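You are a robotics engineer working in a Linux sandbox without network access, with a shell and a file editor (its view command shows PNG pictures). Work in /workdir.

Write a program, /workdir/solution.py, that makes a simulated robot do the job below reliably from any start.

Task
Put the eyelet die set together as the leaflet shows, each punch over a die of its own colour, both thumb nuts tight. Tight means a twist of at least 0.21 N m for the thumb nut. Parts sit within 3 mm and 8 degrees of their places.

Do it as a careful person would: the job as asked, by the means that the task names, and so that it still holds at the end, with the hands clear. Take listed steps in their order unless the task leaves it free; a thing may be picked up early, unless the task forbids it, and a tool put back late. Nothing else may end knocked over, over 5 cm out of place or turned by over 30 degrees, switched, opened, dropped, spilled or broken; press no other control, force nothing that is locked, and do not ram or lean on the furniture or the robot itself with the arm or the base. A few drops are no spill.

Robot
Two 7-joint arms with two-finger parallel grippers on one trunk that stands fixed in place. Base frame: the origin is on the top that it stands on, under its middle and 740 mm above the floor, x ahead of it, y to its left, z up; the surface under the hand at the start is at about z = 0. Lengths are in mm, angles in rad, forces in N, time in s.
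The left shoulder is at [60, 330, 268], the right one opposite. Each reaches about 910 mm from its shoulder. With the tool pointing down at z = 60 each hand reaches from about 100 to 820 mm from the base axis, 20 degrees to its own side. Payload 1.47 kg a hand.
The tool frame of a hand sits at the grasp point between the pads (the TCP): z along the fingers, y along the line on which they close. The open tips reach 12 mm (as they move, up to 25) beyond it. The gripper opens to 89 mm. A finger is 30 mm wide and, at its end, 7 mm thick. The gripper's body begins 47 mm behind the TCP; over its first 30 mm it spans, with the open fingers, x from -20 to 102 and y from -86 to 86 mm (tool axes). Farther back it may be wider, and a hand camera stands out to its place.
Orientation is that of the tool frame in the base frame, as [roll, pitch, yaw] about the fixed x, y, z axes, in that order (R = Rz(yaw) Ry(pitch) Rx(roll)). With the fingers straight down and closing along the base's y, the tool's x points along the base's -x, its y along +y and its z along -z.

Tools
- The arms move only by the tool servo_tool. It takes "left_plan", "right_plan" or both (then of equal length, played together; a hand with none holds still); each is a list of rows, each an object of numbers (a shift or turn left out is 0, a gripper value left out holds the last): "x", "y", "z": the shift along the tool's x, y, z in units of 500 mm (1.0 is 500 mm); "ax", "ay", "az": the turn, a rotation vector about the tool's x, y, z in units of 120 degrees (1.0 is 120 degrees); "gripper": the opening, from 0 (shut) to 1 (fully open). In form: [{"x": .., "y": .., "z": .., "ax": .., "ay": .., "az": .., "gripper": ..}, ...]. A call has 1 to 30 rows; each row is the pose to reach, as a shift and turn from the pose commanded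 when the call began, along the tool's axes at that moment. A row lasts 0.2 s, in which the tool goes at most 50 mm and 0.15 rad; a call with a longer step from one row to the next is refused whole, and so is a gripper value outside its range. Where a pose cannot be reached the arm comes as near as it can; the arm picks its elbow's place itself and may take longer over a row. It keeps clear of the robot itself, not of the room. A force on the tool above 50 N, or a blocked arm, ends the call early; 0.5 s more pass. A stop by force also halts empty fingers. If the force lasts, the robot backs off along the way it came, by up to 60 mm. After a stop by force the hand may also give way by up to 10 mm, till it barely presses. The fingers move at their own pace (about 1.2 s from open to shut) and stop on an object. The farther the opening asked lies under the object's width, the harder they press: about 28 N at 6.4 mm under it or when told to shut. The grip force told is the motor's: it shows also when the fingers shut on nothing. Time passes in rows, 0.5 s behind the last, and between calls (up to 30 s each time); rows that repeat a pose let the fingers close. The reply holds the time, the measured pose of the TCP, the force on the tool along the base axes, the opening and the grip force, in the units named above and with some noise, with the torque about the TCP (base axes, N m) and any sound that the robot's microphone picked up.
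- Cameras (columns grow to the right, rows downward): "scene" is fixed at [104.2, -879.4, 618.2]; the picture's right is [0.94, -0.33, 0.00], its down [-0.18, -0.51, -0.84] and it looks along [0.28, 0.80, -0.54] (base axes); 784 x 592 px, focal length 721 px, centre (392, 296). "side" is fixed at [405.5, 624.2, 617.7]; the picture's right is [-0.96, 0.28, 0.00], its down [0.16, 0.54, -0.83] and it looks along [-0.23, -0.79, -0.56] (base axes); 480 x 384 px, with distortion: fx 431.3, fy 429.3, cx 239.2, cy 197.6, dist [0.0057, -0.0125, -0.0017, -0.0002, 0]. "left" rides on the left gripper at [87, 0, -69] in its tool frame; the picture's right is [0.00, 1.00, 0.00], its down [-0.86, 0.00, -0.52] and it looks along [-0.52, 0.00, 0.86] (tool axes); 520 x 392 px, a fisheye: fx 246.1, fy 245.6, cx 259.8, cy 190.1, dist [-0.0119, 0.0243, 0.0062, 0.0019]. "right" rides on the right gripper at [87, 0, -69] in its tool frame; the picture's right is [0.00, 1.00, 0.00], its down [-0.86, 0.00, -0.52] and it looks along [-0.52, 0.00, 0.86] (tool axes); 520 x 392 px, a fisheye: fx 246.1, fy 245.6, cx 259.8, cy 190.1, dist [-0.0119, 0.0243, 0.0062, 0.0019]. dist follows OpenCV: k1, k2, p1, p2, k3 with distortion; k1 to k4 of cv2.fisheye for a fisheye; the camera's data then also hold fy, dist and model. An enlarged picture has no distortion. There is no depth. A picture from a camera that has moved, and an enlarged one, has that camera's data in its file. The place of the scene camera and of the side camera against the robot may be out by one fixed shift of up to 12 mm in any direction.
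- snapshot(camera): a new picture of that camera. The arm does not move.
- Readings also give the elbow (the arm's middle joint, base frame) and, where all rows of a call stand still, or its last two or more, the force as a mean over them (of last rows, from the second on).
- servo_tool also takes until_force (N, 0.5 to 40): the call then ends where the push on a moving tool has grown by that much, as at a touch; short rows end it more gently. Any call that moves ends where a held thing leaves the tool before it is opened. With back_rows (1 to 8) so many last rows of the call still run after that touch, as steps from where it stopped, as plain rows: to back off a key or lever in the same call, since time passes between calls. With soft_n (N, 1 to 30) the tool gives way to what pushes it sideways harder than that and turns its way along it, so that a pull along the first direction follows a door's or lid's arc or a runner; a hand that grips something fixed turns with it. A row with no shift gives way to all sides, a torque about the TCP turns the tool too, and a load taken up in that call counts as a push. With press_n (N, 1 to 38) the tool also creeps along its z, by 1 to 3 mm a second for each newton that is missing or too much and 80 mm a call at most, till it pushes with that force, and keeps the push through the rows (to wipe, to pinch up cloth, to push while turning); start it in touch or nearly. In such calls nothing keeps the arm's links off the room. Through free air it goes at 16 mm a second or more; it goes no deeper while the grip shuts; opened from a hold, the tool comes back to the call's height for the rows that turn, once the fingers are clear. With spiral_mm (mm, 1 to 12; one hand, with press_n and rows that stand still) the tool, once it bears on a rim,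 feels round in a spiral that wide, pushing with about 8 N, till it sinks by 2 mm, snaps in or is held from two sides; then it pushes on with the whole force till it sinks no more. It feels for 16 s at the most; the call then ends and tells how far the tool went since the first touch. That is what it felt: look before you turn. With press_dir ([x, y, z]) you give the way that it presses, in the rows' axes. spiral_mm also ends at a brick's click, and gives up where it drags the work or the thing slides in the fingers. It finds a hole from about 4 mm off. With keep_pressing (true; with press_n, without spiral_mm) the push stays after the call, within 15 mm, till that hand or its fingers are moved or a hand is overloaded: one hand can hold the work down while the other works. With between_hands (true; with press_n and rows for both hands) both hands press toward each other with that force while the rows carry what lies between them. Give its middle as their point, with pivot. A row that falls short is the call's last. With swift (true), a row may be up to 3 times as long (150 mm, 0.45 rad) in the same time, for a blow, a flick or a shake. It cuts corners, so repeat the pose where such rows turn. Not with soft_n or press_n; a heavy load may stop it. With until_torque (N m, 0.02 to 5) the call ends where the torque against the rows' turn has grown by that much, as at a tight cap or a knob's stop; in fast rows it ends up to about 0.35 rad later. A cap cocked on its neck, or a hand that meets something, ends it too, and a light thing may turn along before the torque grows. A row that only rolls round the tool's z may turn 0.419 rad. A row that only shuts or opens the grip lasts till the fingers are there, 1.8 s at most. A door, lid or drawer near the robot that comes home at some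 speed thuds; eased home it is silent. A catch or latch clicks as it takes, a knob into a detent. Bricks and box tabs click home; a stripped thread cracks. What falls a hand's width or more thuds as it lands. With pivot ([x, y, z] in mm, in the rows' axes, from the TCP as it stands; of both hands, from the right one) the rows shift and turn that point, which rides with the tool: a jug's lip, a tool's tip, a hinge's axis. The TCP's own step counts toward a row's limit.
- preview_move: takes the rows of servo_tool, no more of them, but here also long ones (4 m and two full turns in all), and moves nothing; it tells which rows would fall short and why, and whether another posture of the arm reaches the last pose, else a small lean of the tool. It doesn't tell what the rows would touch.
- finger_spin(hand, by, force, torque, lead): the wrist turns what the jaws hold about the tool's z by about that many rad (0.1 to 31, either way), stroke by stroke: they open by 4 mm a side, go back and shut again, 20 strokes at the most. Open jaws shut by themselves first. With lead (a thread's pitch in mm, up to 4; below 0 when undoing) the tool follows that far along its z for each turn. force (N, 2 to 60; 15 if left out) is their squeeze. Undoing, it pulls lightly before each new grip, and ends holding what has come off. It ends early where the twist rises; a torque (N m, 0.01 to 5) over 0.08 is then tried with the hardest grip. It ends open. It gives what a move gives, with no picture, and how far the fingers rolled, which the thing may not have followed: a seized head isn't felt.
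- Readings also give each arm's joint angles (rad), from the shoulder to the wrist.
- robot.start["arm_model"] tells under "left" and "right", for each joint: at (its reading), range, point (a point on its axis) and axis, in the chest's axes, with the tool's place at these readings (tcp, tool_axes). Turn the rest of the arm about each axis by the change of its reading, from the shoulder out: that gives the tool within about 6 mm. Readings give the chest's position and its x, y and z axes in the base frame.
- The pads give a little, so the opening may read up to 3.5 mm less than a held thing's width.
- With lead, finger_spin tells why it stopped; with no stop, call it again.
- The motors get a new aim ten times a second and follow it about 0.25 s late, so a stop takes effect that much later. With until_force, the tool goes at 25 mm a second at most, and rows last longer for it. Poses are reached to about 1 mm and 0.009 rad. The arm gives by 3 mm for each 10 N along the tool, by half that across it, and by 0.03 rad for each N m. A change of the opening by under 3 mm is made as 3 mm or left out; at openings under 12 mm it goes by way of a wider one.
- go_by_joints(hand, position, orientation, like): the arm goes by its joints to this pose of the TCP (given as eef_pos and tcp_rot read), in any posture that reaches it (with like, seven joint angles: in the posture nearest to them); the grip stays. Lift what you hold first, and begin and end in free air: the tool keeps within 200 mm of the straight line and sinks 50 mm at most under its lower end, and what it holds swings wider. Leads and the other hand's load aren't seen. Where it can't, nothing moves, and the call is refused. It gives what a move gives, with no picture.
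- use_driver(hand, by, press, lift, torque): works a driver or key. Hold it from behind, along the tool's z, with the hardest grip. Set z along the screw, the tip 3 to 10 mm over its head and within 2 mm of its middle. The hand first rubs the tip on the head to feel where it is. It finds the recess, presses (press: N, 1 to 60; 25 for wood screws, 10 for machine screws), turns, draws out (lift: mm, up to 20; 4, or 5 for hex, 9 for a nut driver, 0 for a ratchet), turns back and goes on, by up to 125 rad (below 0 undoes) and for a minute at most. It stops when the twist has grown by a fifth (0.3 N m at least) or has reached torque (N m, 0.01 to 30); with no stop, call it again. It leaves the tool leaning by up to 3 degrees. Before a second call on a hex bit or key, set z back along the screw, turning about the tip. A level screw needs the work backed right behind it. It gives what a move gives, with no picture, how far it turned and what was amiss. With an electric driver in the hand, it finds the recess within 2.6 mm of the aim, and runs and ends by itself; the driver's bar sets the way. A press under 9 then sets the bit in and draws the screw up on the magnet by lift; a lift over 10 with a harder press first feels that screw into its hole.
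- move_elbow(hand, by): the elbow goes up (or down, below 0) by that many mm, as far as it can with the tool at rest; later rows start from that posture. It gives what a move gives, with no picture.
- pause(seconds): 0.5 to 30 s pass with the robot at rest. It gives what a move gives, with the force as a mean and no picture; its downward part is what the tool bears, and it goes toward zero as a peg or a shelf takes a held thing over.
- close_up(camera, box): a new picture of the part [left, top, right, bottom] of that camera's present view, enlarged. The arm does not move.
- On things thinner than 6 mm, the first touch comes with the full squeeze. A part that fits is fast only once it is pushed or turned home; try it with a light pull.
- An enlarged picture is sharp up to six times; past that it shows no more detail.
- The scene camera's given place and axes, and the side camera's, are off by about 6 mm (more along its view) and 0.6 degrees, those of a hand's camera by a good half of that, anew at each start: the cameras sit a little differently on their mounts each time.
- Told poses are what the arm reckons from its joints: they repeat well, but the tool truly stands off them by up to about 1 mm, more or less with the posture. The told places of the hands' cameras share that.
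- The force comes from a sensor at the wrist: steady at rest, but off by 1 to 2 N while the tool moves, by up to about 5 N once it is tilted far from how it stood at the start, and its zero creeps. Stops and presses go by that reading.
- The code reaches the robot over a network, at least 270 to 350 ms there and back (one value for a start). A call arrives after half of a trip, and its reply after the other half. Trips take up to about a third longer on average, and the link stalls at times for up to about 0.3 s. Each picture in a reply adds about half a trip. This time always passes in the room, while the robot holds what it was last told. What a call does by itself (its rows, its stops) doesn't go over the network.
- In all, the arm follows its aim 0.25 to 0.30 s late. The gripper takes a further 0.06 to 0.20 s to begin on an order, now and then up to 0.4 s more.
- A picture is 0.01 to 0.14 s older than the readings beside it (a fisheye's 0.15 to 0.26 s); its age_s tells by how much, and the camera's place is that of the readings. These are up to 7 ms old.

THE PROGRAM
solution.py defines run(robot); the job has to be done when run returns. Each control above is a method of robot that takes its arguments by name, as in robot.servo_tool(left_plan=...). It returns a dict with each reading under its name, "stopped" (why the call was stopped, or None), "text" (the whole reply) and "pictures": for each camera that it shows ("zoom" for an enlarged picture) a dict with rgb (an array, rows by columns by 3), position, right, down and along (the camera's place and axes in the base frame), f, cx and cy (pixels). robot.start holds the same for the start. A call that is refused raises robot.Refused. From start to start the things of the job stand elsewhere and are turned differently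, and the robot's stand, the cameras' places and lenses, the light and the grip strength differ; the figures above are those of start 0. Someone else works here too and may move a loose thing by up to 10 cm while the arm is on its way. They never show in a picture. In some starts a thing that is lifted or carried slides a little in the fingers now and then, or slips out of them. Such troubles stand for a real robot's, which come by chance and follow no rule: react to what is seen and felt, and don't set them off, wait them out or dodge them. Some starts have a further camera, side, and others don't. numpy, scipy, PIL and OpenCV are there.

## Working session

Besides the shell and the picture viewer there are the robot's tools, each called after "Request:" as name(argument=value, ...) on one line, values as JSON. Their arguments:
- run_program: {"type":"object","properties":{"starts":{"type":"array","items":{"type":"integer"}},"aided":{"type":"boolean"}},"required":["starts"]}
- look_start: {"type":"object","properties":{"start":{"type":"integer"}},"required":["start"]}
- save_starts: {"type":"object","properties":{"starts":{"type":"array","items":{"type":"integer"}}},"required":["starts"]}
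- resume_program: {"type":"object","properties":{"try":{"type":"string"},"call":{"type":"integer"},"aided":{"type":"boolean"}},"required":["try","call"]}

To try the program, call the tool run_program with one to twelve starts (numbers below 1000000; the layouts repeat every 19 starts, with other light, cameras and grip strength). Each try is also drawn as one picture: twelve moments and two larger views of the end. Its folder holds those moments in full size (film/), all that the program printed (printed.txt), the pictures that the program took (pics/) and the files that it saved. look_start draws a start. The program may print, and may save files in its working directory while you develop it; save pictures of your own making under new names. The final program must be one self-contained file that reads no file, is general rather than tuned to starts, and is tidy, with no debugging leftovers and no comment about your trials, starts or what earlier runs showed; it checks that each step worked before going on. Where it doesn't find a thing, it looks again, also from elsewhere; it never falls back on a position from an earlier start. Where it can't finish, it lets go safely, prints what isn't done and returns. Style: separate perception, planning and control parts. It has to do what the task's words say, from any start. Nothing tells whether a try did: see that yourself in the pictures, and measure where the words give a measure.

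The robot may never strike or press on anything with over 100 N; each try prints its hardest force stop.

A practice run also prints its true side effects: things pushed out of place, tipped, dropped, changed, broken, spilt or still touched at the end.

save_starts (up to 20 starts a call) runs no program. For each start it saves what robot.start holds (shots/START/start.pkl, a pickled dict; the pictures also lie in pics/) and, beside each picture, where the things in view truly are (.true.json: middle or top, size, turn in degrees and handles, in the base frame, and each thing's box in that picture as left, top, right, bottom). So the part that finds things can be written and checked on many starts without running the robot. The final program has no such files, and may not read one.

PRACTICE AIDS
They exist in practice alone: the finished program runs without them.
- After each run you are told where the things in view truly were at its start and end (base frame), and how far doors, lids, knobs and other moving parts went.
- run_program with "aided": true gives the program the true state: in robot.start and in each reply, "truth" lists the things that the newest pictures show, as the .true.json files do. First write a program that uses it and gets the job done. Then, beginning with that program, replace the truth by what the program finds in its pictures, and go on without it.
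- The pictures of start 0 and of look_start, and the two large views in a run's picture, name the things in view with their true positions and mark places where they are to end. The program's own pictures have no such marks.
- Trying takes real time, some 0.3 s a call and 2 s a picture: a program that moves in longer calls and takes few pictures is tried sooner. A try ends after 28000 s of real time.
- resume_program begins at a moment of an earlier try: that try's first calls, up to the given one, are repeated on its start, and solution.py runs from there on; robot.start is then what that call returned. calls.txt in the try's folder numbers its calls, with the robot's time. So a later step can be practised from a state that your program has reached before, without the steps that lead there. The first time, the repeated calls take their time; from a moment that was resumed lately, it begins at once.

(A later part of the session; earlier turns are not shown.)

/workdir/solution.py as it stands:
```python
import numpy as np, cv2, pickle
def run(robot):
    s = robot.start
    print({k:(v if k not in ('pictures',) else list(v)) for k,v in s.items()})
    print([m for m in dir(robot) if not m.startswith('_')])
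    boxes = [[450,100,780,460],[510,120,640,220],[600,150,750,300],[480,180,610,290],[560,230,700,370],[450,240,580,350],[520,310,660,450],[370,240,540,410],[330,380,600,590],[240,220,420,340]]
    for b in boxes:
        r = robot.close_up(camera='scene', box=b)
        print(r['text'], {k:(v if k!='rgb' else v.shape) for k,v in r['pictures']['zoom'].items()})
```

View /workdir/view/scenes0.png

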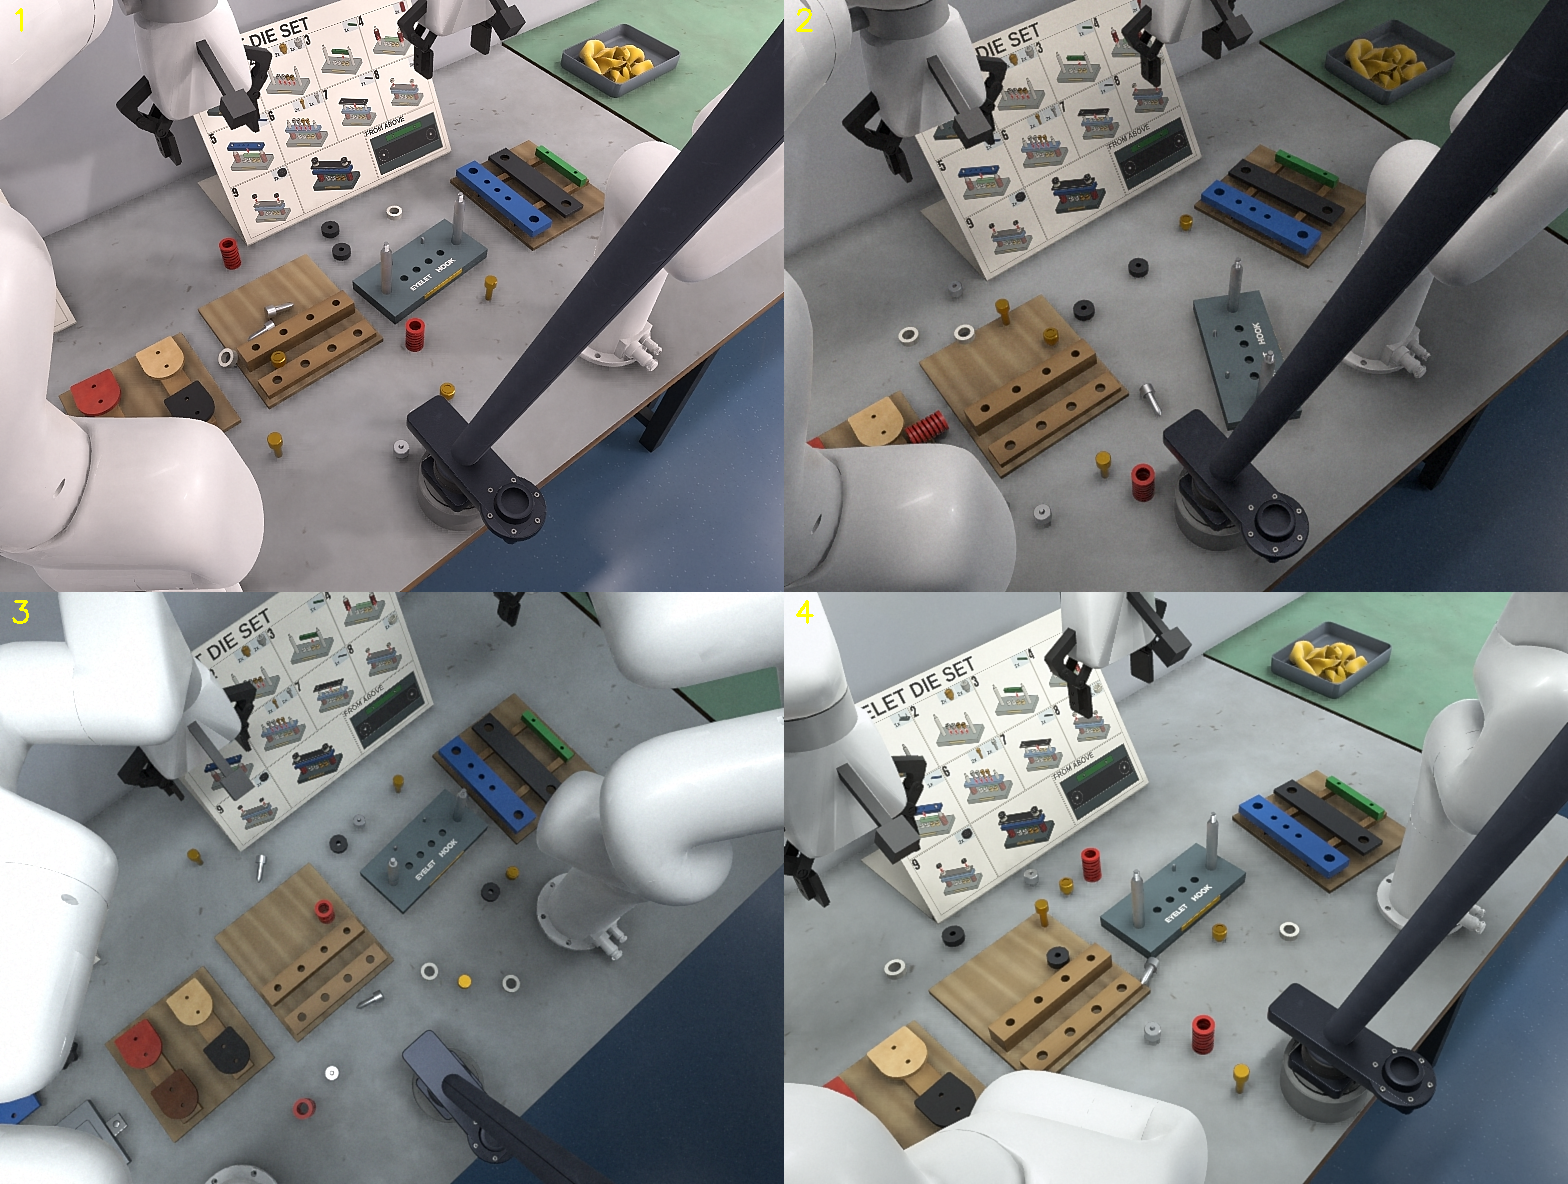

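View /workdir/view/scenes1.png

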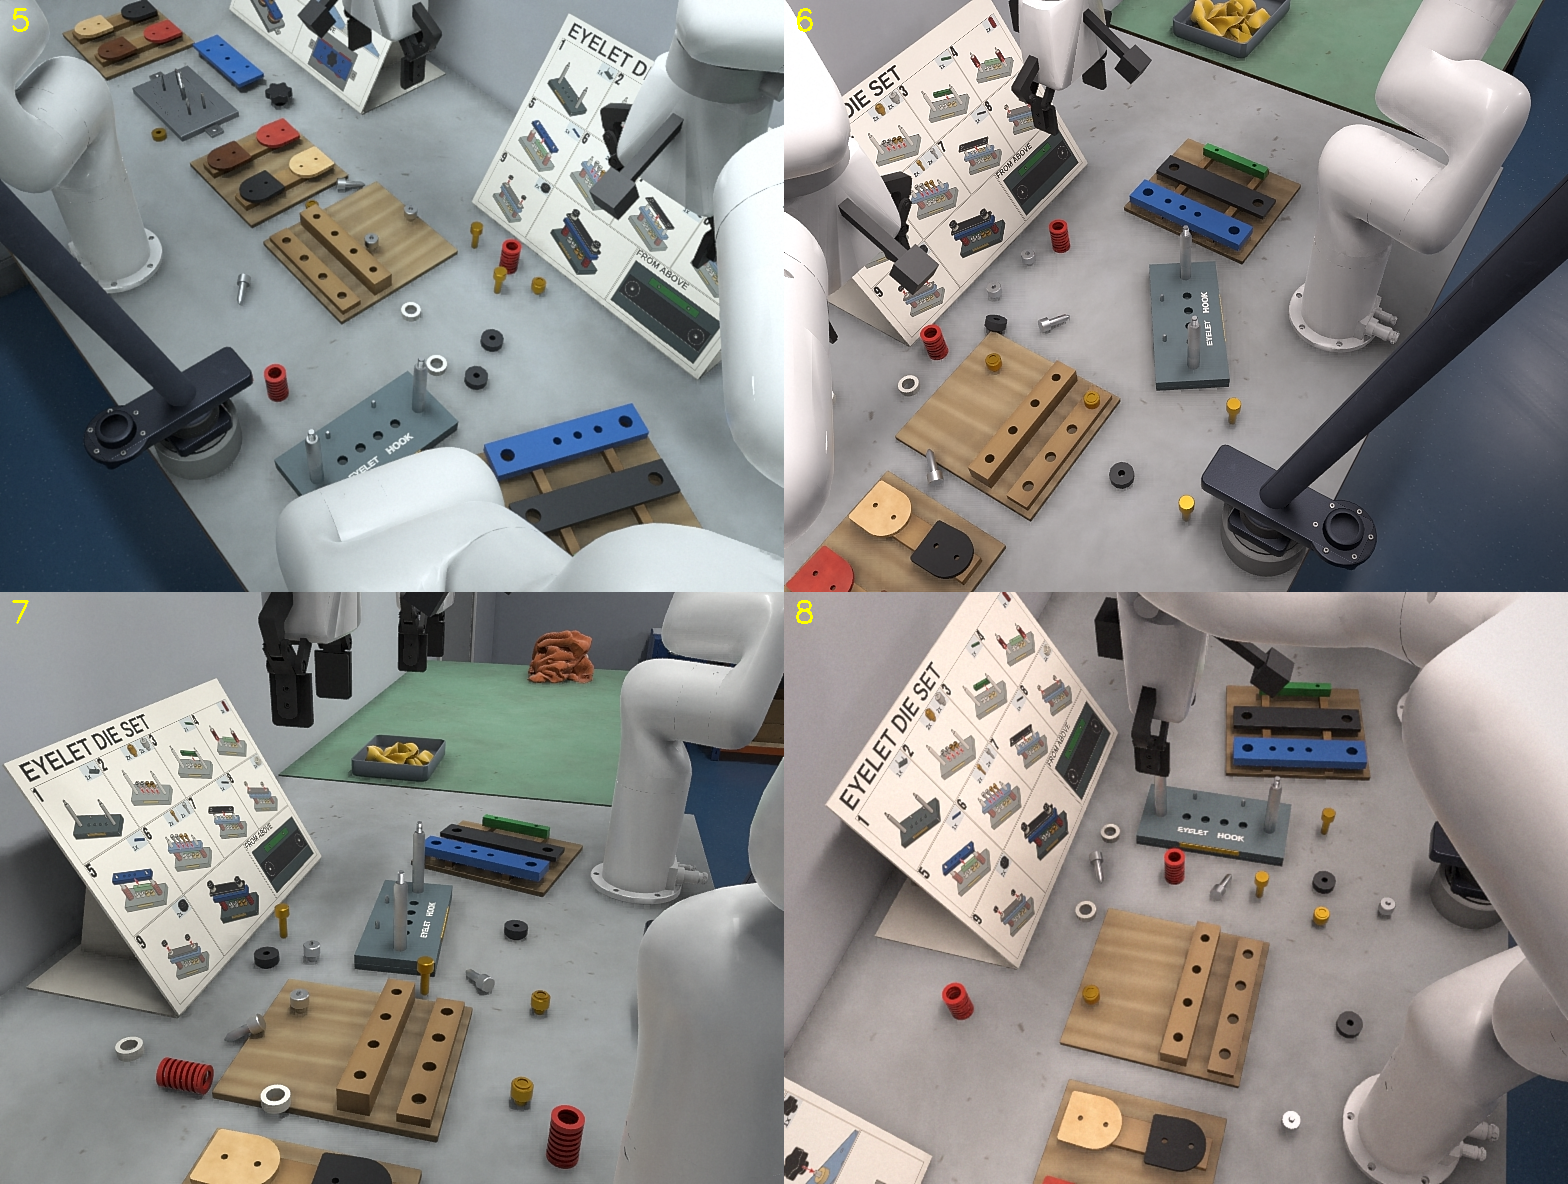

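View /workdir/view/scenes2.png

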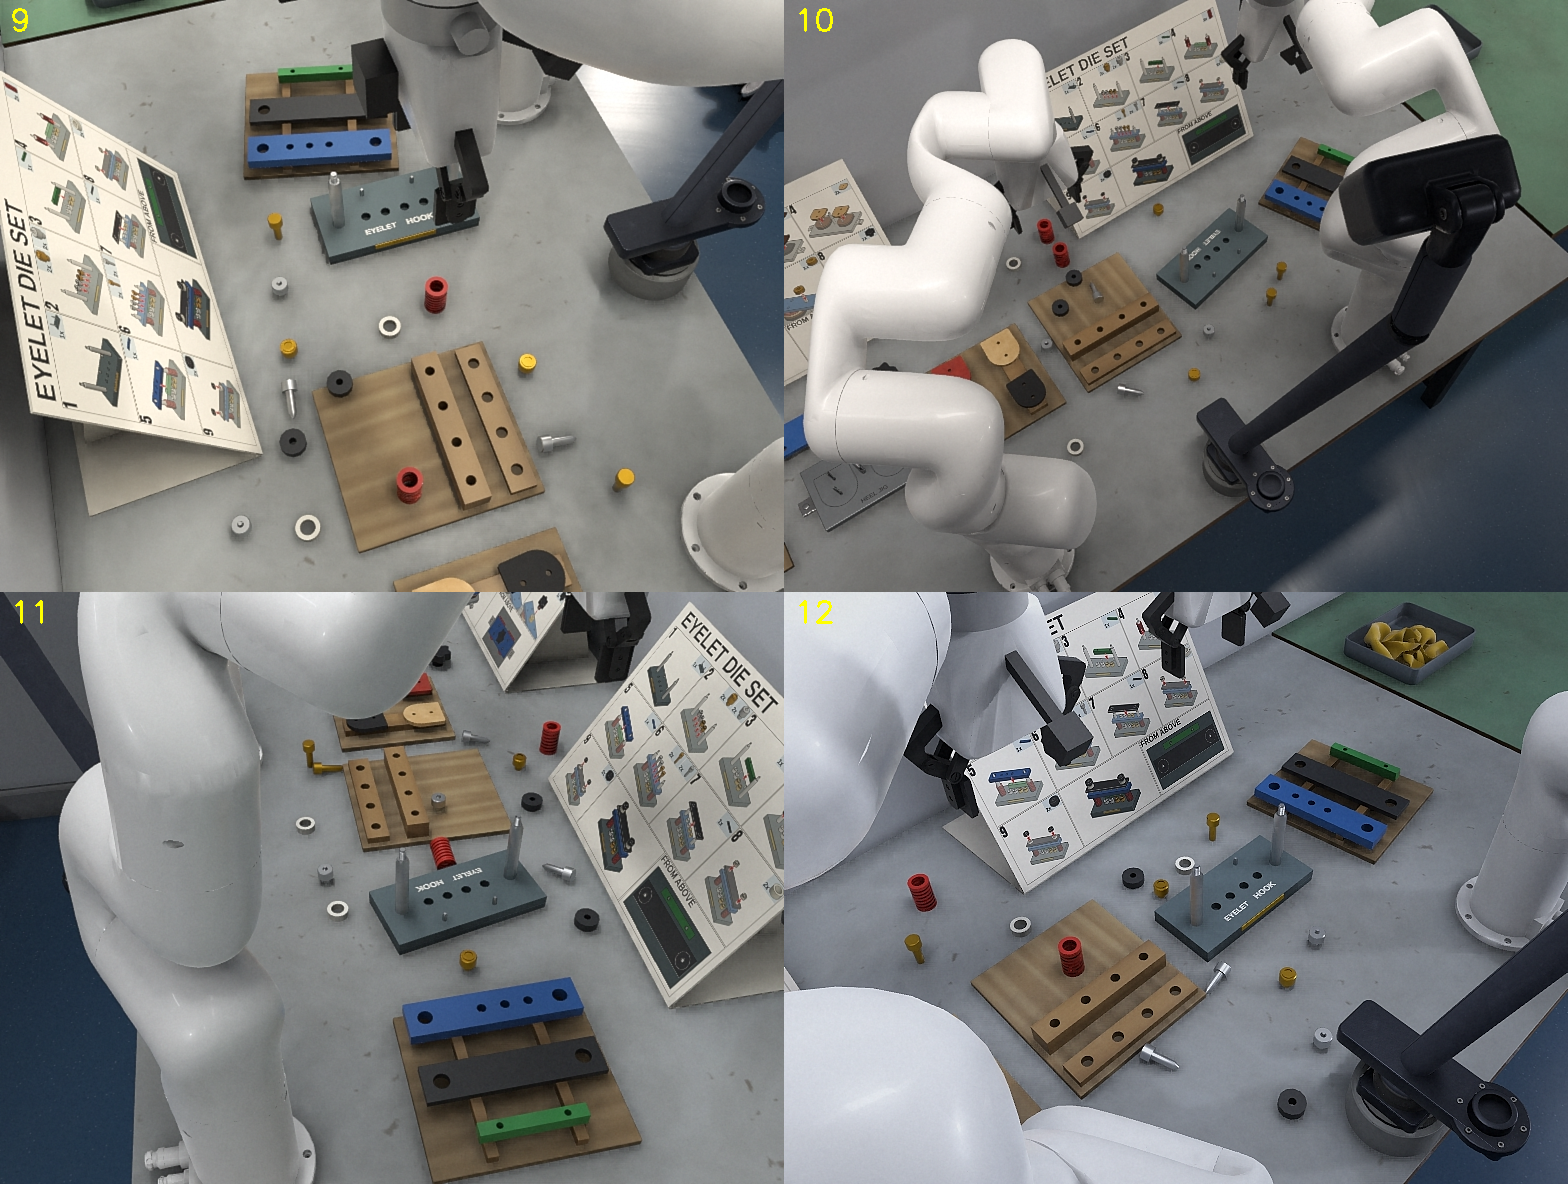

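View /workdir/view/scenes3.png

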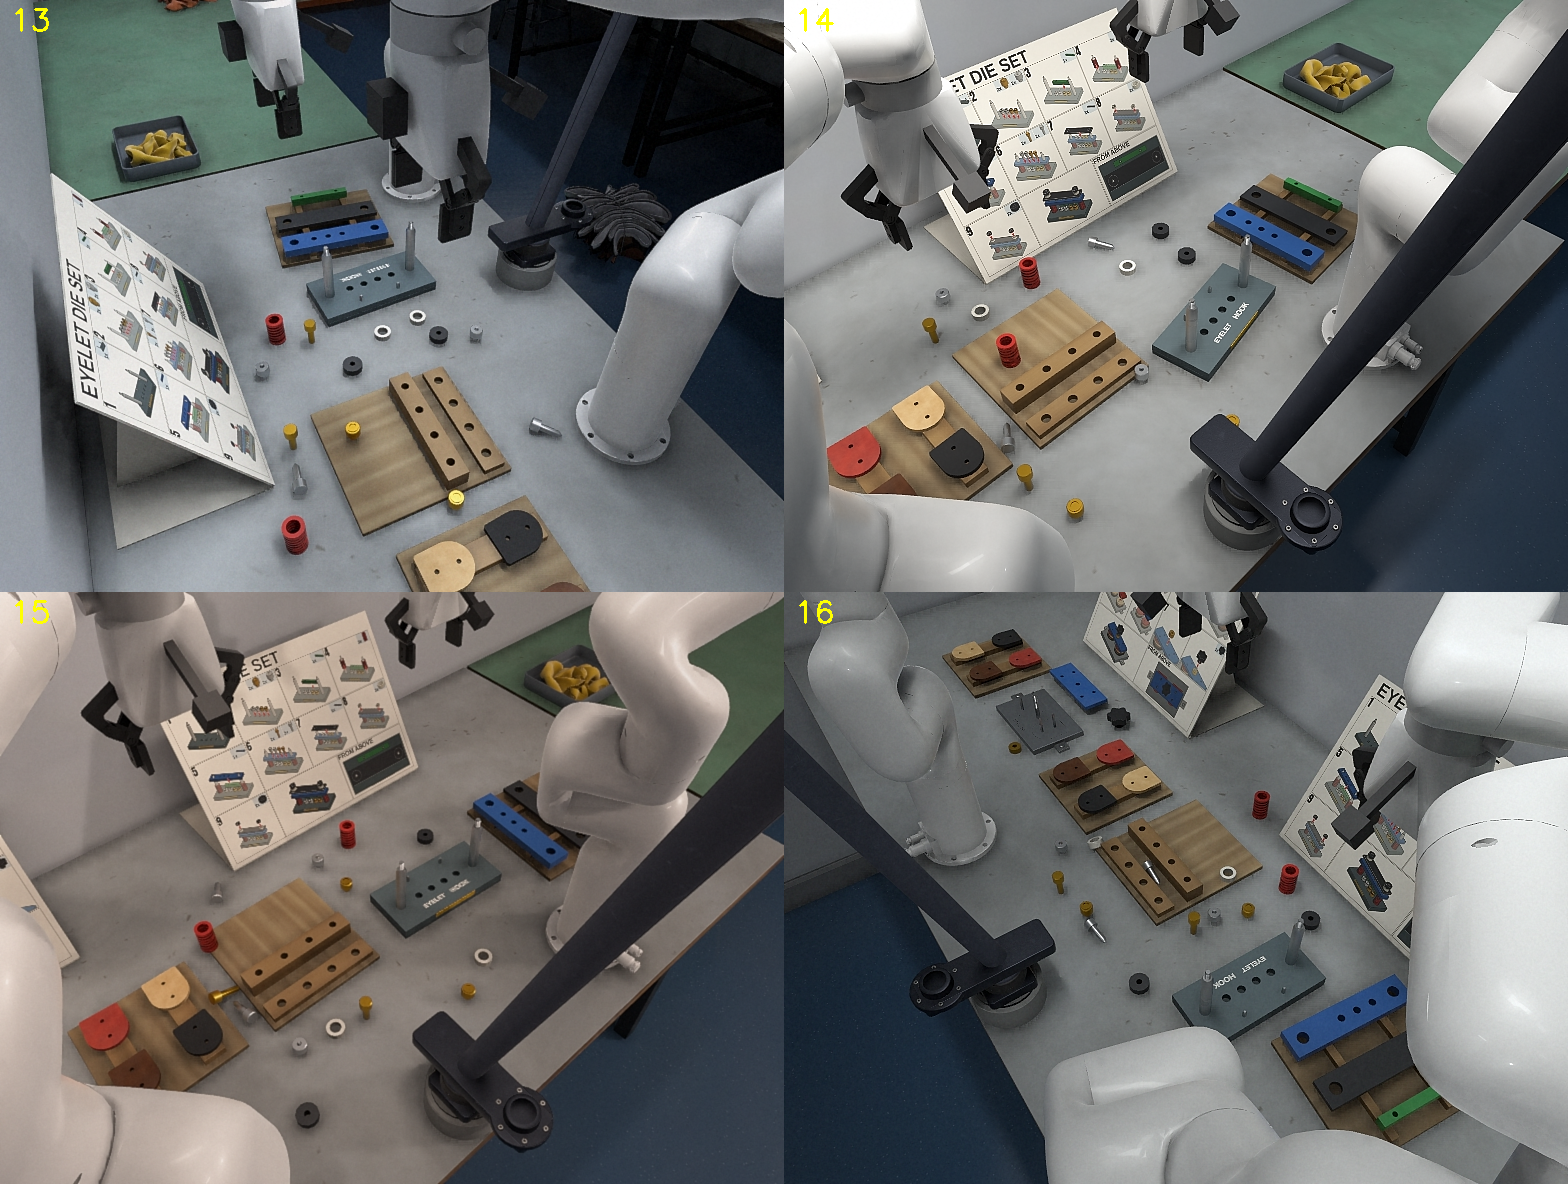

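View /workdir/view/scenes4.png

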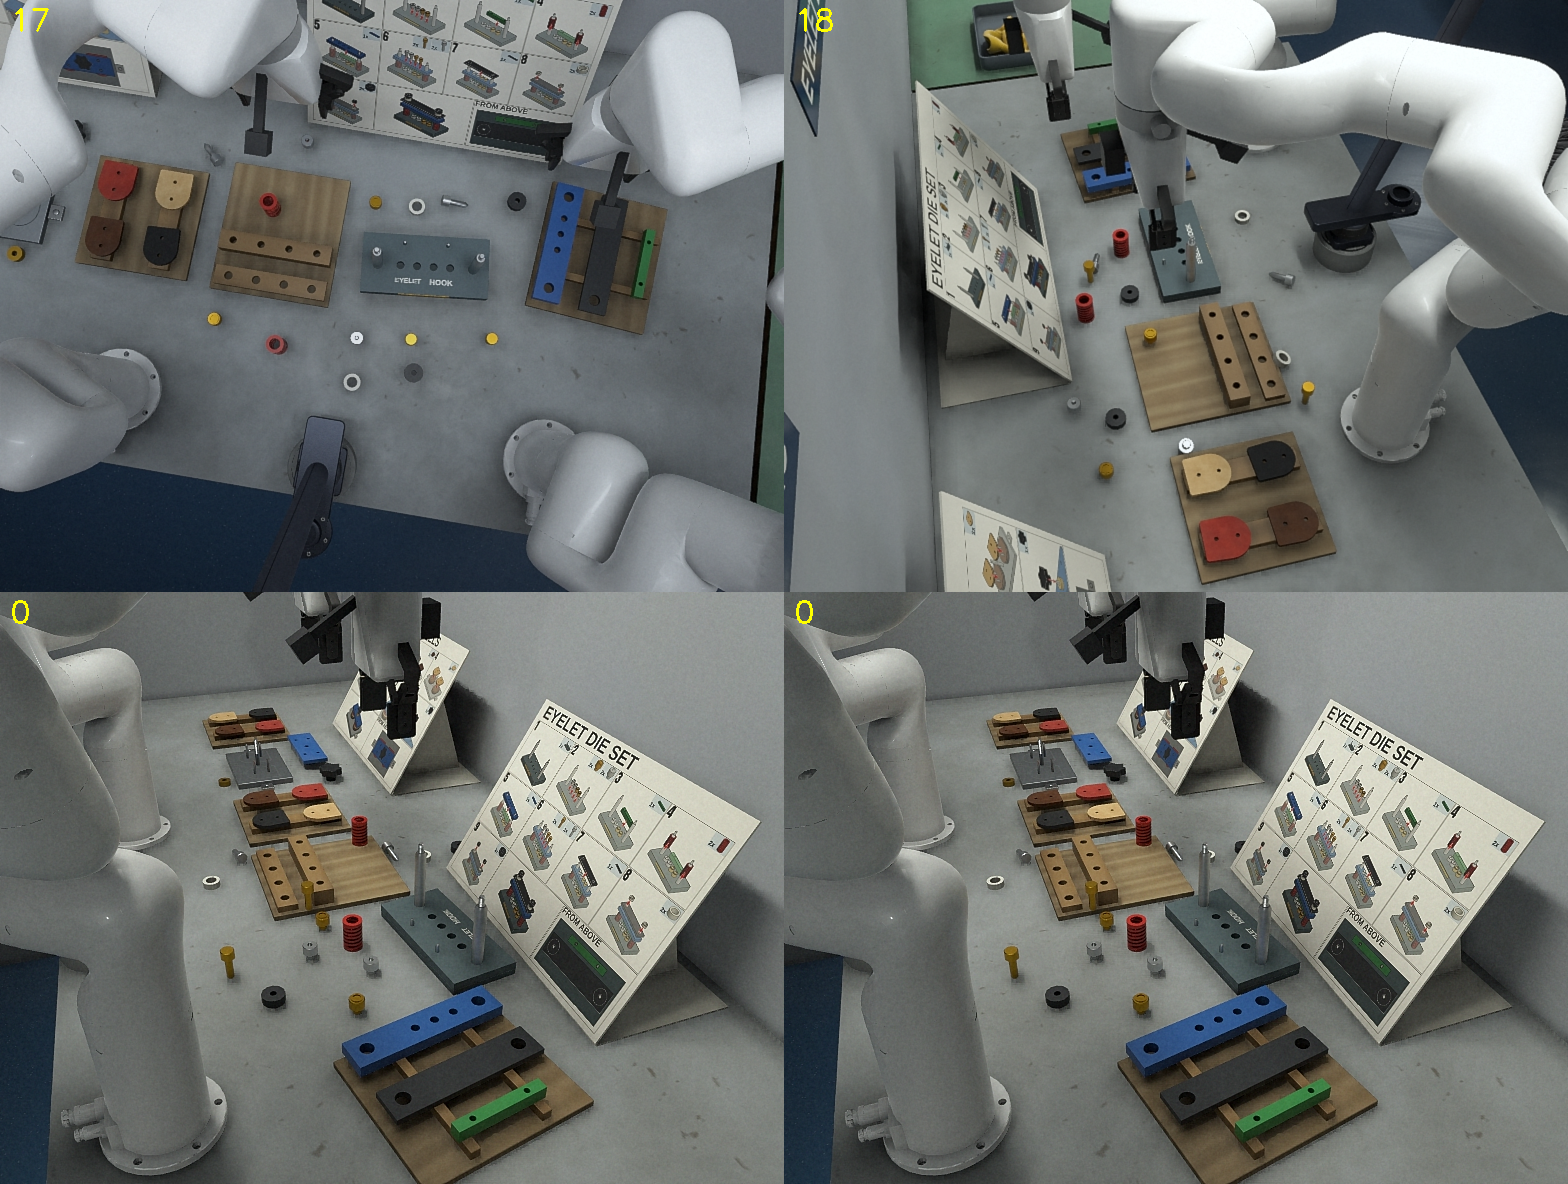

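```bash
cd /workdir; mkdir -p dev; cat > dev/lib0.py <<'EOF'
import numpy as np, cv2, pickle, time
from scipy.spatial.transform import Rotation as Rot
def Rz(a): return Rot.from_rotvec([0,0,a]).as_matrix()
def Ry(a): return Rot.from_rotvec([0,a,0]).as_matrix()
def Rx(a): return Rot.from_rotvec([a,0,0]).as_matrix()
DOWN=np.diag([-1.,1.,-1.])
class H:
    def __init__(s,robot,side):
        s.r=robot; s.side=side; s.last=robot.start
        s.p,s.R=s.meas()
    def meas(s):
        return np.array(s.last[s.side+'_eef_pos']), Rot.from_euler('xyz',s.last[s.side+'_tcp_rot']).as_matrix()
    def move(s,p,R=None,g=None,v=45,**kw):
        p=np.array(p,float); R=s.R if R is None else R
        d=s.R.T@(p-s.p); w=Rot.from_matrix(s.R.T@R).as_rotvec()
        n=int(max(1,np.ceil(np.linalg.norm(d)/v),np.ceil(np.linalg.norm(w)/0.14)))
        rows=[]
        for i in range(1,n+1):
            a=d*i/n/500; b=w*i/n/(2*np.pi/3)
            row=dict(x=a[0],y=a[1],z=a[2],ax=b[0],ay=b[1],az=b[2])
            if g is not None: row['gripper']=g
            rows.append({k:float(x) for k,x in row.items()})
        s.last=s.r.servo_tool(**{s.side+'_plan':rows},**kw)
        s.p,s.R=p,R
        return s.last
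EOF
cat dev/lib0.py > solution.py; cat >> solution.py <<'EOF'
def run(robot):
    h=H(robot,'right')
    t=time.time()
    r=h.move([420,-140,230]); print(time.time()-t, r['text'], list(r), list(r['pictures']))
    def zoom(box):
        t=time.time()
        r=robot.close_up(camera='right',box=box); print(time.time()-t, r['text'], list(r),{k:(v if k!='rgb' else v.shape) for k,v in r['pictures']['zoom'].items()})
    t=time.time()
    r=robot.snapshot(camera='right'); print(time.time()-t,r['text'],list(r))
    zoom([0,0,520,392]); zoom([130,0,390,196]); zoom([190,60,330,165])
    r=h.move([440,-315,120],Rz(0.2)@DOWN); print(r['text'])
    zoom([130,0,390,196]);
    r=h.move([360,-315,120],Rz(0.2)@DOWN); print(r['text'])
    zoom([200,0,320,90]);
    r=h.move([360,-315,200],DOWN,g=0.3); print(r['text'])
    r=h.move([360,-315,200],DOWN,g=0.3); print(r['text'])
    zoom([200,220,320,310]);
    r=robot.pause(seconds=1); print(r['text'],list(r))
    r=robot.preview_move(right_plan=[dict(x=-0.5,y=0.5,z=0.2)]); print(r['text'],list(r))
    r=robot.preview_move(right_plan=[dict(x=0.55,y=0.66,z=0.36)]); print(r['text'],list(r))
    r=robot.preview_move(right_plan=[dict(x=-0.4,y=1.3,z=0.36)]); print(r['text'],list(r))
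EOF
```

```text
(no output)
```

Request:
run_program(starts=[0])

```text
start 0: the program ran to its end; ended at 14 s after 16 calls; force stops 0; side effects: none; picture: runs/003_start0/film.png
truly, at the start (base frame, mm): die shoe middle [450.0, -140.0, 60.0], turned 98.0 degrees; eyelet die middle [334.0, -169.0, 13.0], turned 76.0 degrees; eyelet punch middle [460.0, 109.0, 7.0], turned -173.0 degrees; eyelet die middle [267.0, -112.0, 13.0], turned -117.0 degrees; eyelet punch middle [218.0, 187.0, 7.0], turned 11.0 degrees; hook die middle [300.0, -52.0, 11.0], turned 175.0 degrees; hook punch middle [159.0, -117.0, 22.0], turned 124.0 degrees; hook die middle [295.0, -235.0, 11.0], turned -29.0 degrees; hook punch middle [290.0, -11.0, 31.0], turned -87.0 degrees; die spring middle [420.0, 157.0, 31.0], turned 75.0 degrees; nylon collar middle [507.0, 84.0, 5.0], turned 79.0 degrees; die spring middle [329.0, -106.0, 22.0], turned 6.0 degrees; nylon collar middle [166.0, 116.0, 5.0], turned -137.0 degrees; punch holder middle [351.0, -315.0, 28.0], turned -168.0 degrees; striker plate middle [366.0, -388.0, 25.0], turned -168.0 degrees; edge fence middle [378.0, -449.0, 29.0], turned -168.0 degrees
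truly, at the end (base frame, mm): die shoe middle [450.0, -140.0, 60.0], turned 98.0 degrees; eyelet die middle [334.0, -169.0, 13.0], turned 76.0 degrees; eyelet punch middle [460.0, 109.0, 7.0], turned -173.0 degrees; eyelet die middle [267.0, -112.0, 13.0], turned -117.0 degrees; eyelet punch middle [218.0, 187.0, 7.0], turned 11.0 degrees; hook die middle [300.0, -52.0, 11.0], turned 175.0 degrees; hook punch middle [159.0, -117.0, 22.0], turned 124.0 degrees; hook die middle [295.0, -235.0, 11.0], turned -29.0 degrees; hook punch middle [290.0, -11.0, 31.0], turned -87.0 degrees; die spring middle [420.0, 157.0, 31.0], turned 75.0 degrees; nylon collar middle [507.0, 84.0, 5.0], turned 79.0 degrees; die spring middle [329.0, -106.0, 22.0], turned 6.0 degrees; nylon collar middle [166.0, 116.0, 5.0], turned -137.0 degrees; punch holder middle [351.0, -315.0, 28.0], turned -168.0 degrees; striker plate middle [366.0, -388.0, 25.0], turned -168.0 degrees; edge fence middle [378.0, -449.0, 29.0], turned -168.0 degrees
 [-0.02, -0.02, 0.0]
right_finger_gap: 26.5
right_finger_force: 0.1
right_joint angles: [0.782, -0.717, -0.649, 2.618, -0.447, 1.168, -2.698]
right_elbow: [-32.0, -465.9, 516.0]
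right joints allow a turn about the tool's z of: [6.283, -1.047]
chest position: [0.0, 0.1, 268.0]
chest axes: [[1.0, 0.0, 0.0], [0.0, 1.0, 0.0], [0.0, 0.0, 1.0]]
0.9337708950042725 3.89 times; it has an f, cx and cy of its own ['stopped', 'text', '3.89 times; it has an f, cx and cy of its own', 'pictures'] {'position': array([ 273.7, -313.9,  268.5]), 'right': array([-2.7e-03,  1.0e+00,  4.0e-04]), 'down': array([0.8562, 0.0022, 0.5167]), 'along': array([ 0.5167,  0.0018, -0.8562]), 'f': 957.1, 'cx': 258.8, 'cy': -59.1, 'age_s': 0.239, 'rgb': (520, 520, 3)}
t: 13.1
left_eef_pos: [365.1, 141.2, 343.5]
left_tcp_rot: [3.138, -0.002, -3.136]
left_ft_force: [0.0, 0.0, 0.0]
left_mean force: [-0.03, 0.02, 0.04]
left_moment: [0.0, -0.01, 0.0]
left_finger_gap: 88.7
left_finger_force: 0.0
left_joint angles: [0.922, -0.422, -0.288, 2.1, -0.119, 1.452, -2.464]
left_elbow: [27.0, 398.0, 556.0]
right_eef_pos: [359.9, -315.2, 199.5]
right_tcp_rot: [-3.141, 0.0, -3.14]
right_ft_force: [-0.1, 0.2, 0.1]
right_mean force: [-0.06, 0.11, 0.05]
right_moment: [-0.02, -0.01, 0.0]
right_finger_gap: 26.5
right_finger_force: 0.1
right_joint angles: [0.782, -0.717, -0.649, 2.618, -0.447, 1.168, -2.698]
right_elbow: [-32.0, -465.9, 516.0]
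chest position: [0.0, 0.1, 268.0]
chest axes: [[1.0, 0.0, 0.0], [0.0, 1.0, 0.0], [0.0, 0.0, 1.0]] ['stopped', 'text', 't', 'left_eef_pos', 'left_tcp_rot', 'left_ft_force', 'left_mean force', 'left_moment', 'left_finger_gap', 'left_finger_force', 'left_joint angles', 'left_elbow', 'right_eef_pos', 'right_tcp_rot', 'right_ft_force', 'right_mean force', 'right_moment', 'right_finger_gap', 'right_finger_force', 'right_joint angles', 'right_elbow', 'chest position', 'chest axes', 'pictures']
every row is in reach ['stopped', 'text', 'every row is in reach', 'pictures']
right hand would fall short: row 1 (row 1: the arm would meet the robot's body; short by 55.0 mm and 0.0 rad; no clear posture reaches the last pose from here; it does with the tool turned by [-0.524, 0.0, 0.0] rad about the base axes) ['stopped', 'text', 'right hand would fall short', 'pictures']
right hand would fall short: row 1 (row 1: the arm would meet the other arm; short by 128.0 mm and 0.0 rad; no clear posture reaches the last pose from here) ['stopped', 'text', 'right hand would fall short', 'pictures']
```

```bash
cd /workdir; cat runs/003_start0/printed.txt | grep -v '^left_' | cut -c1-700 | head -90; ls runs/003_start0/pics; cat runs/003_start0/calls.txt | cut -c1-200
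```

```text
0.7966718673706055 t: 1.4
right_eef_pos: [420.2, -140.0, 229.9]
right_tcp_rot: [-3.141, -0.002, -3.14]
right_ft_force: [0.2, 0.1, 0.3]
right_moment: [0.0, 0.01, 0.0]
right_finger_gap: 88.7
right_finger_force: 0.0
right_joint angles: [0.927, -0.225, -0.414, 2.253, -0.099, 1.1, -2.574]
right_elbow: [66.1, -357.9, 563.8]
right joints allow a turn about the tool's z of: [5.76, -0.524]
chest position: [0.0, 0.1, 268.0]
chest axes: [[1.0, 0.0, 0.0], [0.0, 1.0, 0.0], [0.0, 0.0, 1.0]] ['stopped', 'text', 't', 'left_eef_pos', 'left_tcp_rot', 'left_ft_force', 'left_moment', 'left_finger_gap', 'left_finger_force', 'left_joint angles', 'left_elbow', 'right_eef_pos', 'right_tcp_rot', 'right_ft_force', 'right_moment', 'right_finger_gap', 'right_finger_force', 'right_joint angles', 'right_elbow', "right joints allow a turn about the tool's z of", 'chest position', 'chest axes', 'pictures'] []
0.8595428466796875 taken ['stopped', 'text', 'taken', 'pictures']
0.7543020248413086 0.49 times; it has an f, cx and cy of its own ['stopped', 'text', '0.49 times; it has an f, cx and cy of its own', 'pictures'] {'position': array([ 333.2, -138.4,  298.4]), 'right': array([-2.5e-03,  1.0e+00,  1.0e-04]), 'down': array([0.8558, 0.002 , 0.5173]), 'along': array([ 0.5173,  0.0015, -0.8558]), 'f': 121.2, 'cx': 259.8, 'cy': 259.8, 'age_s': 0.23, 'rgb': (520, 520, 3)}
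0.8280067443847656 1.41 times; it has an f, cx and cy of its own ['stopped', 'text', '1.41 times; it has an f, cx and cy of its own', 'pictures'] {'position': array([ 333.2, -138.4,  298.4]), 'right': array([-2.4e-03,  1.0e+00,  2.0e-04]), 'down': array([0.8558, 0.002 , 0.5173]), 'along': array([ 0.5173,  0.0014, -0.8558]), 'f': 347.2, 'cx': 259.4, 'cy': 445.7, 'age_s': 0.24, 'rgb': (520, 520, 3)}
0.8312489986419678 3.25 times; it has an f, cx and cy of its own ['stopped', 'text', '3.25 times; it has an f, cx and cy of its own', 'pictures'] {'position': array([ 333.2, -138.4,  298.4]), 'right': array([-2.4e-03,  1.0e+00,  1.0e-04]), 'down': array([0.8558, 0.002 , 0.5173]), 'along': array([ 0.5173,  0.0014, -0.8558]), 'f': 800.6, 'cx': 259.0, 'cy': 543.1, 'age_s': 0.227, 'rgb': (520, 520, 3)}
t: 5.4
right_eef_pos: [440.2, -314.9, 119.8]
right_tcp_rot: [3.14, -0.002, -2.941]
right_ft_force: [0.3, 0.0, -0.1]
right_moment: [0.0, 0.03, 0.0]
right_finger_gap: 88.7
right_finger_force: 0.1
right_joint angles: [1.105, -0.255, -1.068, 2.51, -0.314, 0.784, -3.065]
right_elbow: [79.1, -395.1, 557.9]
right joints allow a turn about the tool's z of: [6.283, -0.524]
chest position: [0.0, 0.1, 268.0]
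chest axes: [[1.0, 0.0, 0.0], [0.0, 1.0, 0.0], [0.0, 0.0, 1.0]]
0.8252253532409668 1.41 times; it has an f, cx and cy of its own ['stopped', 'text', '1.41 times; it has an f, cx and cy of its own', 'pictures'] {'position': array([ 355.5, -330.3,  188.4]), 'right': array([-1.987e-01,  9.800e-01,  8.000e-04]), 'down': array([0.8398, 0.1698, 0.5158]), 'along': array([ 0.5053,  0.1031, -0.8568]), 'f': 347.2, 'cx': 259.4, 'cy': 445.7, 'age_s': 0.249, 'rgb': (520, 520, 3)}
t: 7.2
right_eef_pos: [359.9, -315.3, 120.0]
right_tcp_rot: [3.142, 0.003, -2.943]
right_ft_force: [-0.3, 0.3, 0.6]
right_moment: [-0.04, -0.04, 0.0]
right_finger_gap: 88.7
right_finger_force: 0.0
right_joint angles: [0.84, -0.588, -0.827, 2.758, -0.555, 0.885, -2.864]
right_elbow: [0.0, -455.0, 532.1]
right joints allow a turn about the tool's z of: [6.283, -0.524]
chest position: [0.0, 0.1, 268.0]
chest axes: [[1.0, 0.0, 0.0], [0.0, 1.0, 0.0], [0.0, 0.0, 1.0]]
0.6833004951477051 3.36 times; it has an f, cx and cy of its own ['stopped', 'text', '3.36 times; it has an f, cx and cy of its own', 'pictures'] {'position': array([ 275.6, -330.5,  188.7]), 'right': array([-1.975e-01,  9.803e-01,  5.000e-04]), 'down': array([0.8398, 0.1689, 0.516 ]), 'along': array([ 0.5057,  0.1023, -0.8567]), 'f': 827.5, 'cx': 258.8, 'cy': 851.5, 'age_s': 0.247, 'rgb': (520, 520, 3)}
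t: 9.6
right_eef_pos: [359.9, -315.2, 199.4]
right_tcp_rot: [-3.141, 0.0, -3.14]
right_ft_force: [0.0, 0.1, 0.0]
right_moment: [-0.02, 0.0, 0.0]
right_finger_gap: 26.5
right_finger_force: 0.0
right_joint angles: [0.782, -0.717, -0.649, 2.618, -0.447, 1.168, -2.698]
right_elbow: [-32.0, -465.9, 516.0]
right joints allow a turn about the tool's z of: [6.283, -1.047]
chest position: [0.0, 0.1, 268.0]
chest axes: [[1.0, 0.0, 0.0], [0.0, 1.0, 0.0], [0.0, 0.0, 1.0]]
t: 10.7
right_eef_pos: [359.9, -315.2, 199.5]
right_tcp_rot: [-3.141, 0.0, -3.14]
right_ft_force: [-0.1, 0.1, 0.1]
right_mean force: [-0.03, 0.15, 0.05]
right_moment: [-0.02, -0.02, 0.0]
right_finger_gap: 26.5
right_finger_force: 0.1
right_joint angles: [0.782, -0.717, -0.649, 2.618, -0.447, 1.168, -2.698]
right_elbow: [-32.0, -465.9, 516.0]
right joints allow a turn about the tool's z of: [6.283, -1.047]
chest position: [0.0, 0.1, 268.0]
chest axes: [[1.0, 0.0, 0.0], [0.0, 1.0, 0.0], [0.0, 0.0, 1.0]]
0.9337708950042725 3.89 times; it has an f, cx and cy of its own ['stopped', 'text', '3.89 times; it has an f, cx and cy of its own', 'pictures'] {'position': array([ 273.7, -313.9,  268.5]), 'right': array([-2.7e-03,  1.0e+00,  4.0e-04]), 'down': array([0.8562, 0.0022, 0.5167]), 'along': array([ 0.5167,  0.0018, -0.8562]), 'f': 957.1, 'cx': 258.8, 'cy': -59.1, 'age_s': 0.239, 'rgb': (520, 520, 3)}
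t: 13.1
right_eef_pos: [359.9, -315.2, 199.5]
right_tcp_rot: [-3.141, 0.0, -3.14]
right_ft_force: [-0.1, 0.2, 0.1]
right_mean force: [-0.06, 0.11, 0.05]
right_moment: [-0.02, -0.01, 0.0]
right_finger_gap: 26.5
right_finger_force: 0.1
right_joint angles: [0.782, -0.717, -0.649, 2.618, -0.447, 1.168, -2.698]
right_elbow: [-32.0, -465.9, 516.0]
chest position: [0.0, 0.1, 268.0]
chest axes: [[1.0, 0.0, 0.0], [0.0, 1.0, 0.0], [0.0, 0.0, 1.0]] ['stopped', 'text', 't', 'left_eef_pos', 'left_tcp_rot', 'left_ft_force', 'left_mean force', 'left_moment', 'left_finger_gap', 'left_finger_force', 'left_joint angles', 'left_elbow', 'right_eef_pos', 'right_tcp_rot', 'right_ft_force', 'right_mean force', 'right_moment', 'right_finger_gap', 'right_finger_force', 'right_joint angles', 'right_elbow', 'chest position', 'chest axes', 'pictures']
every row is in reach ['stopped', 'text', 'every row is in reach', 'pictures']
right hand would fall short: row 1 (row 1: the arm would meet the robot's body; short by 55.0 mm and 0.0 rad; no clear posture reaches the last pose from here; it does with the tool turned by [-0.524, 0.0, 0.0] rad about the base axes) ['stopped', 'text', 'right hand would fall short', 'pictures']
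right hand would fall short: row 1 (row 1: the arm would meet the other arm; short by 128.0 mm and 0.0 rad; no clear posture reaches the last pose from here) ['stopped', 'text', 'right hand would fall short', 'pictures']
000_left.json
000_left.png
000_right.json
000_right.png
000_scene.json
000_scene.png
000_side.json
000_side.png
002_right.json
002_right.png
003_zoom.json
003_zoom.png
004_zoom.json
004_zoom.png
005_zoom.json
005_zoom.png
008_zoom.json
008_zoom.png
010_zoom.json
010_zoom.png
014_zoom.json
014_zoom.png
1 1.4 s servo_tool
2 1.8 s snapshot
3 2.3 s close_up
4 2.8 s close_up
5 3.3 s close_up
6 5.4 s servo_tool
7 5.8 s close_up
8 7.2 s servo_tool
9 7.6 s close_up
10 9.6 s servo_tool
11 10.7 s servo_tool
12 11.1 s close_up
13 13.1 s pause
14 13.4 s preview_move
15 13.8 s preview_move
16 14.2 s preview_move
```

```bash
cd /workdir; cat > dev/mont.py <<'EOF'
import sys, cv2, numpy as np, os
def mont(files,out,cols=3,size=None):
    ims=[]
    for f in files:
        im=cv2.imread(f)
        if im is None: continue
        if size: 
            k=size/max(im.shape[:2]); im=cv2.resize(im,None,fx=k,fy=k,interpolation=cv2.INTER_AREA if k<1 else cv2.INTER_CUBIC)
        cv2.putText(im,os.path.basename(f)[:-4],(5,16),0,0.5,(0,255,255),1)
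        ims.append(im)
    h=max(i.shape[0] for i in ims); w=max(i.shape[1] for i in ims)
    rows=(len(ims)+cols-1)//cols
    M=np.zeros((rows*h,cols*w,3),np.uint8)
    for k,i in enumerate(ims):
        M[(k//cols)*h:(k//cols)*h+i.shape[0],(k%cols)*w:(k%cols)*w+i.shape[1]]=i
    cv2.imwrite(out,M)
if __name__=='__main__':
    cols=int(sys.argv[1]); size=int(sys.argv[2]) or None
    mont(sys.argv[3:],'/workdir/view/m.png',cols,size)
EOF
python3 dev/mont.py 3 0 runs/003_start0/pics/00[3458]_zoom.png runs/003_start0/pics/01[04]_zoom.png
```

```text
(no output)
```

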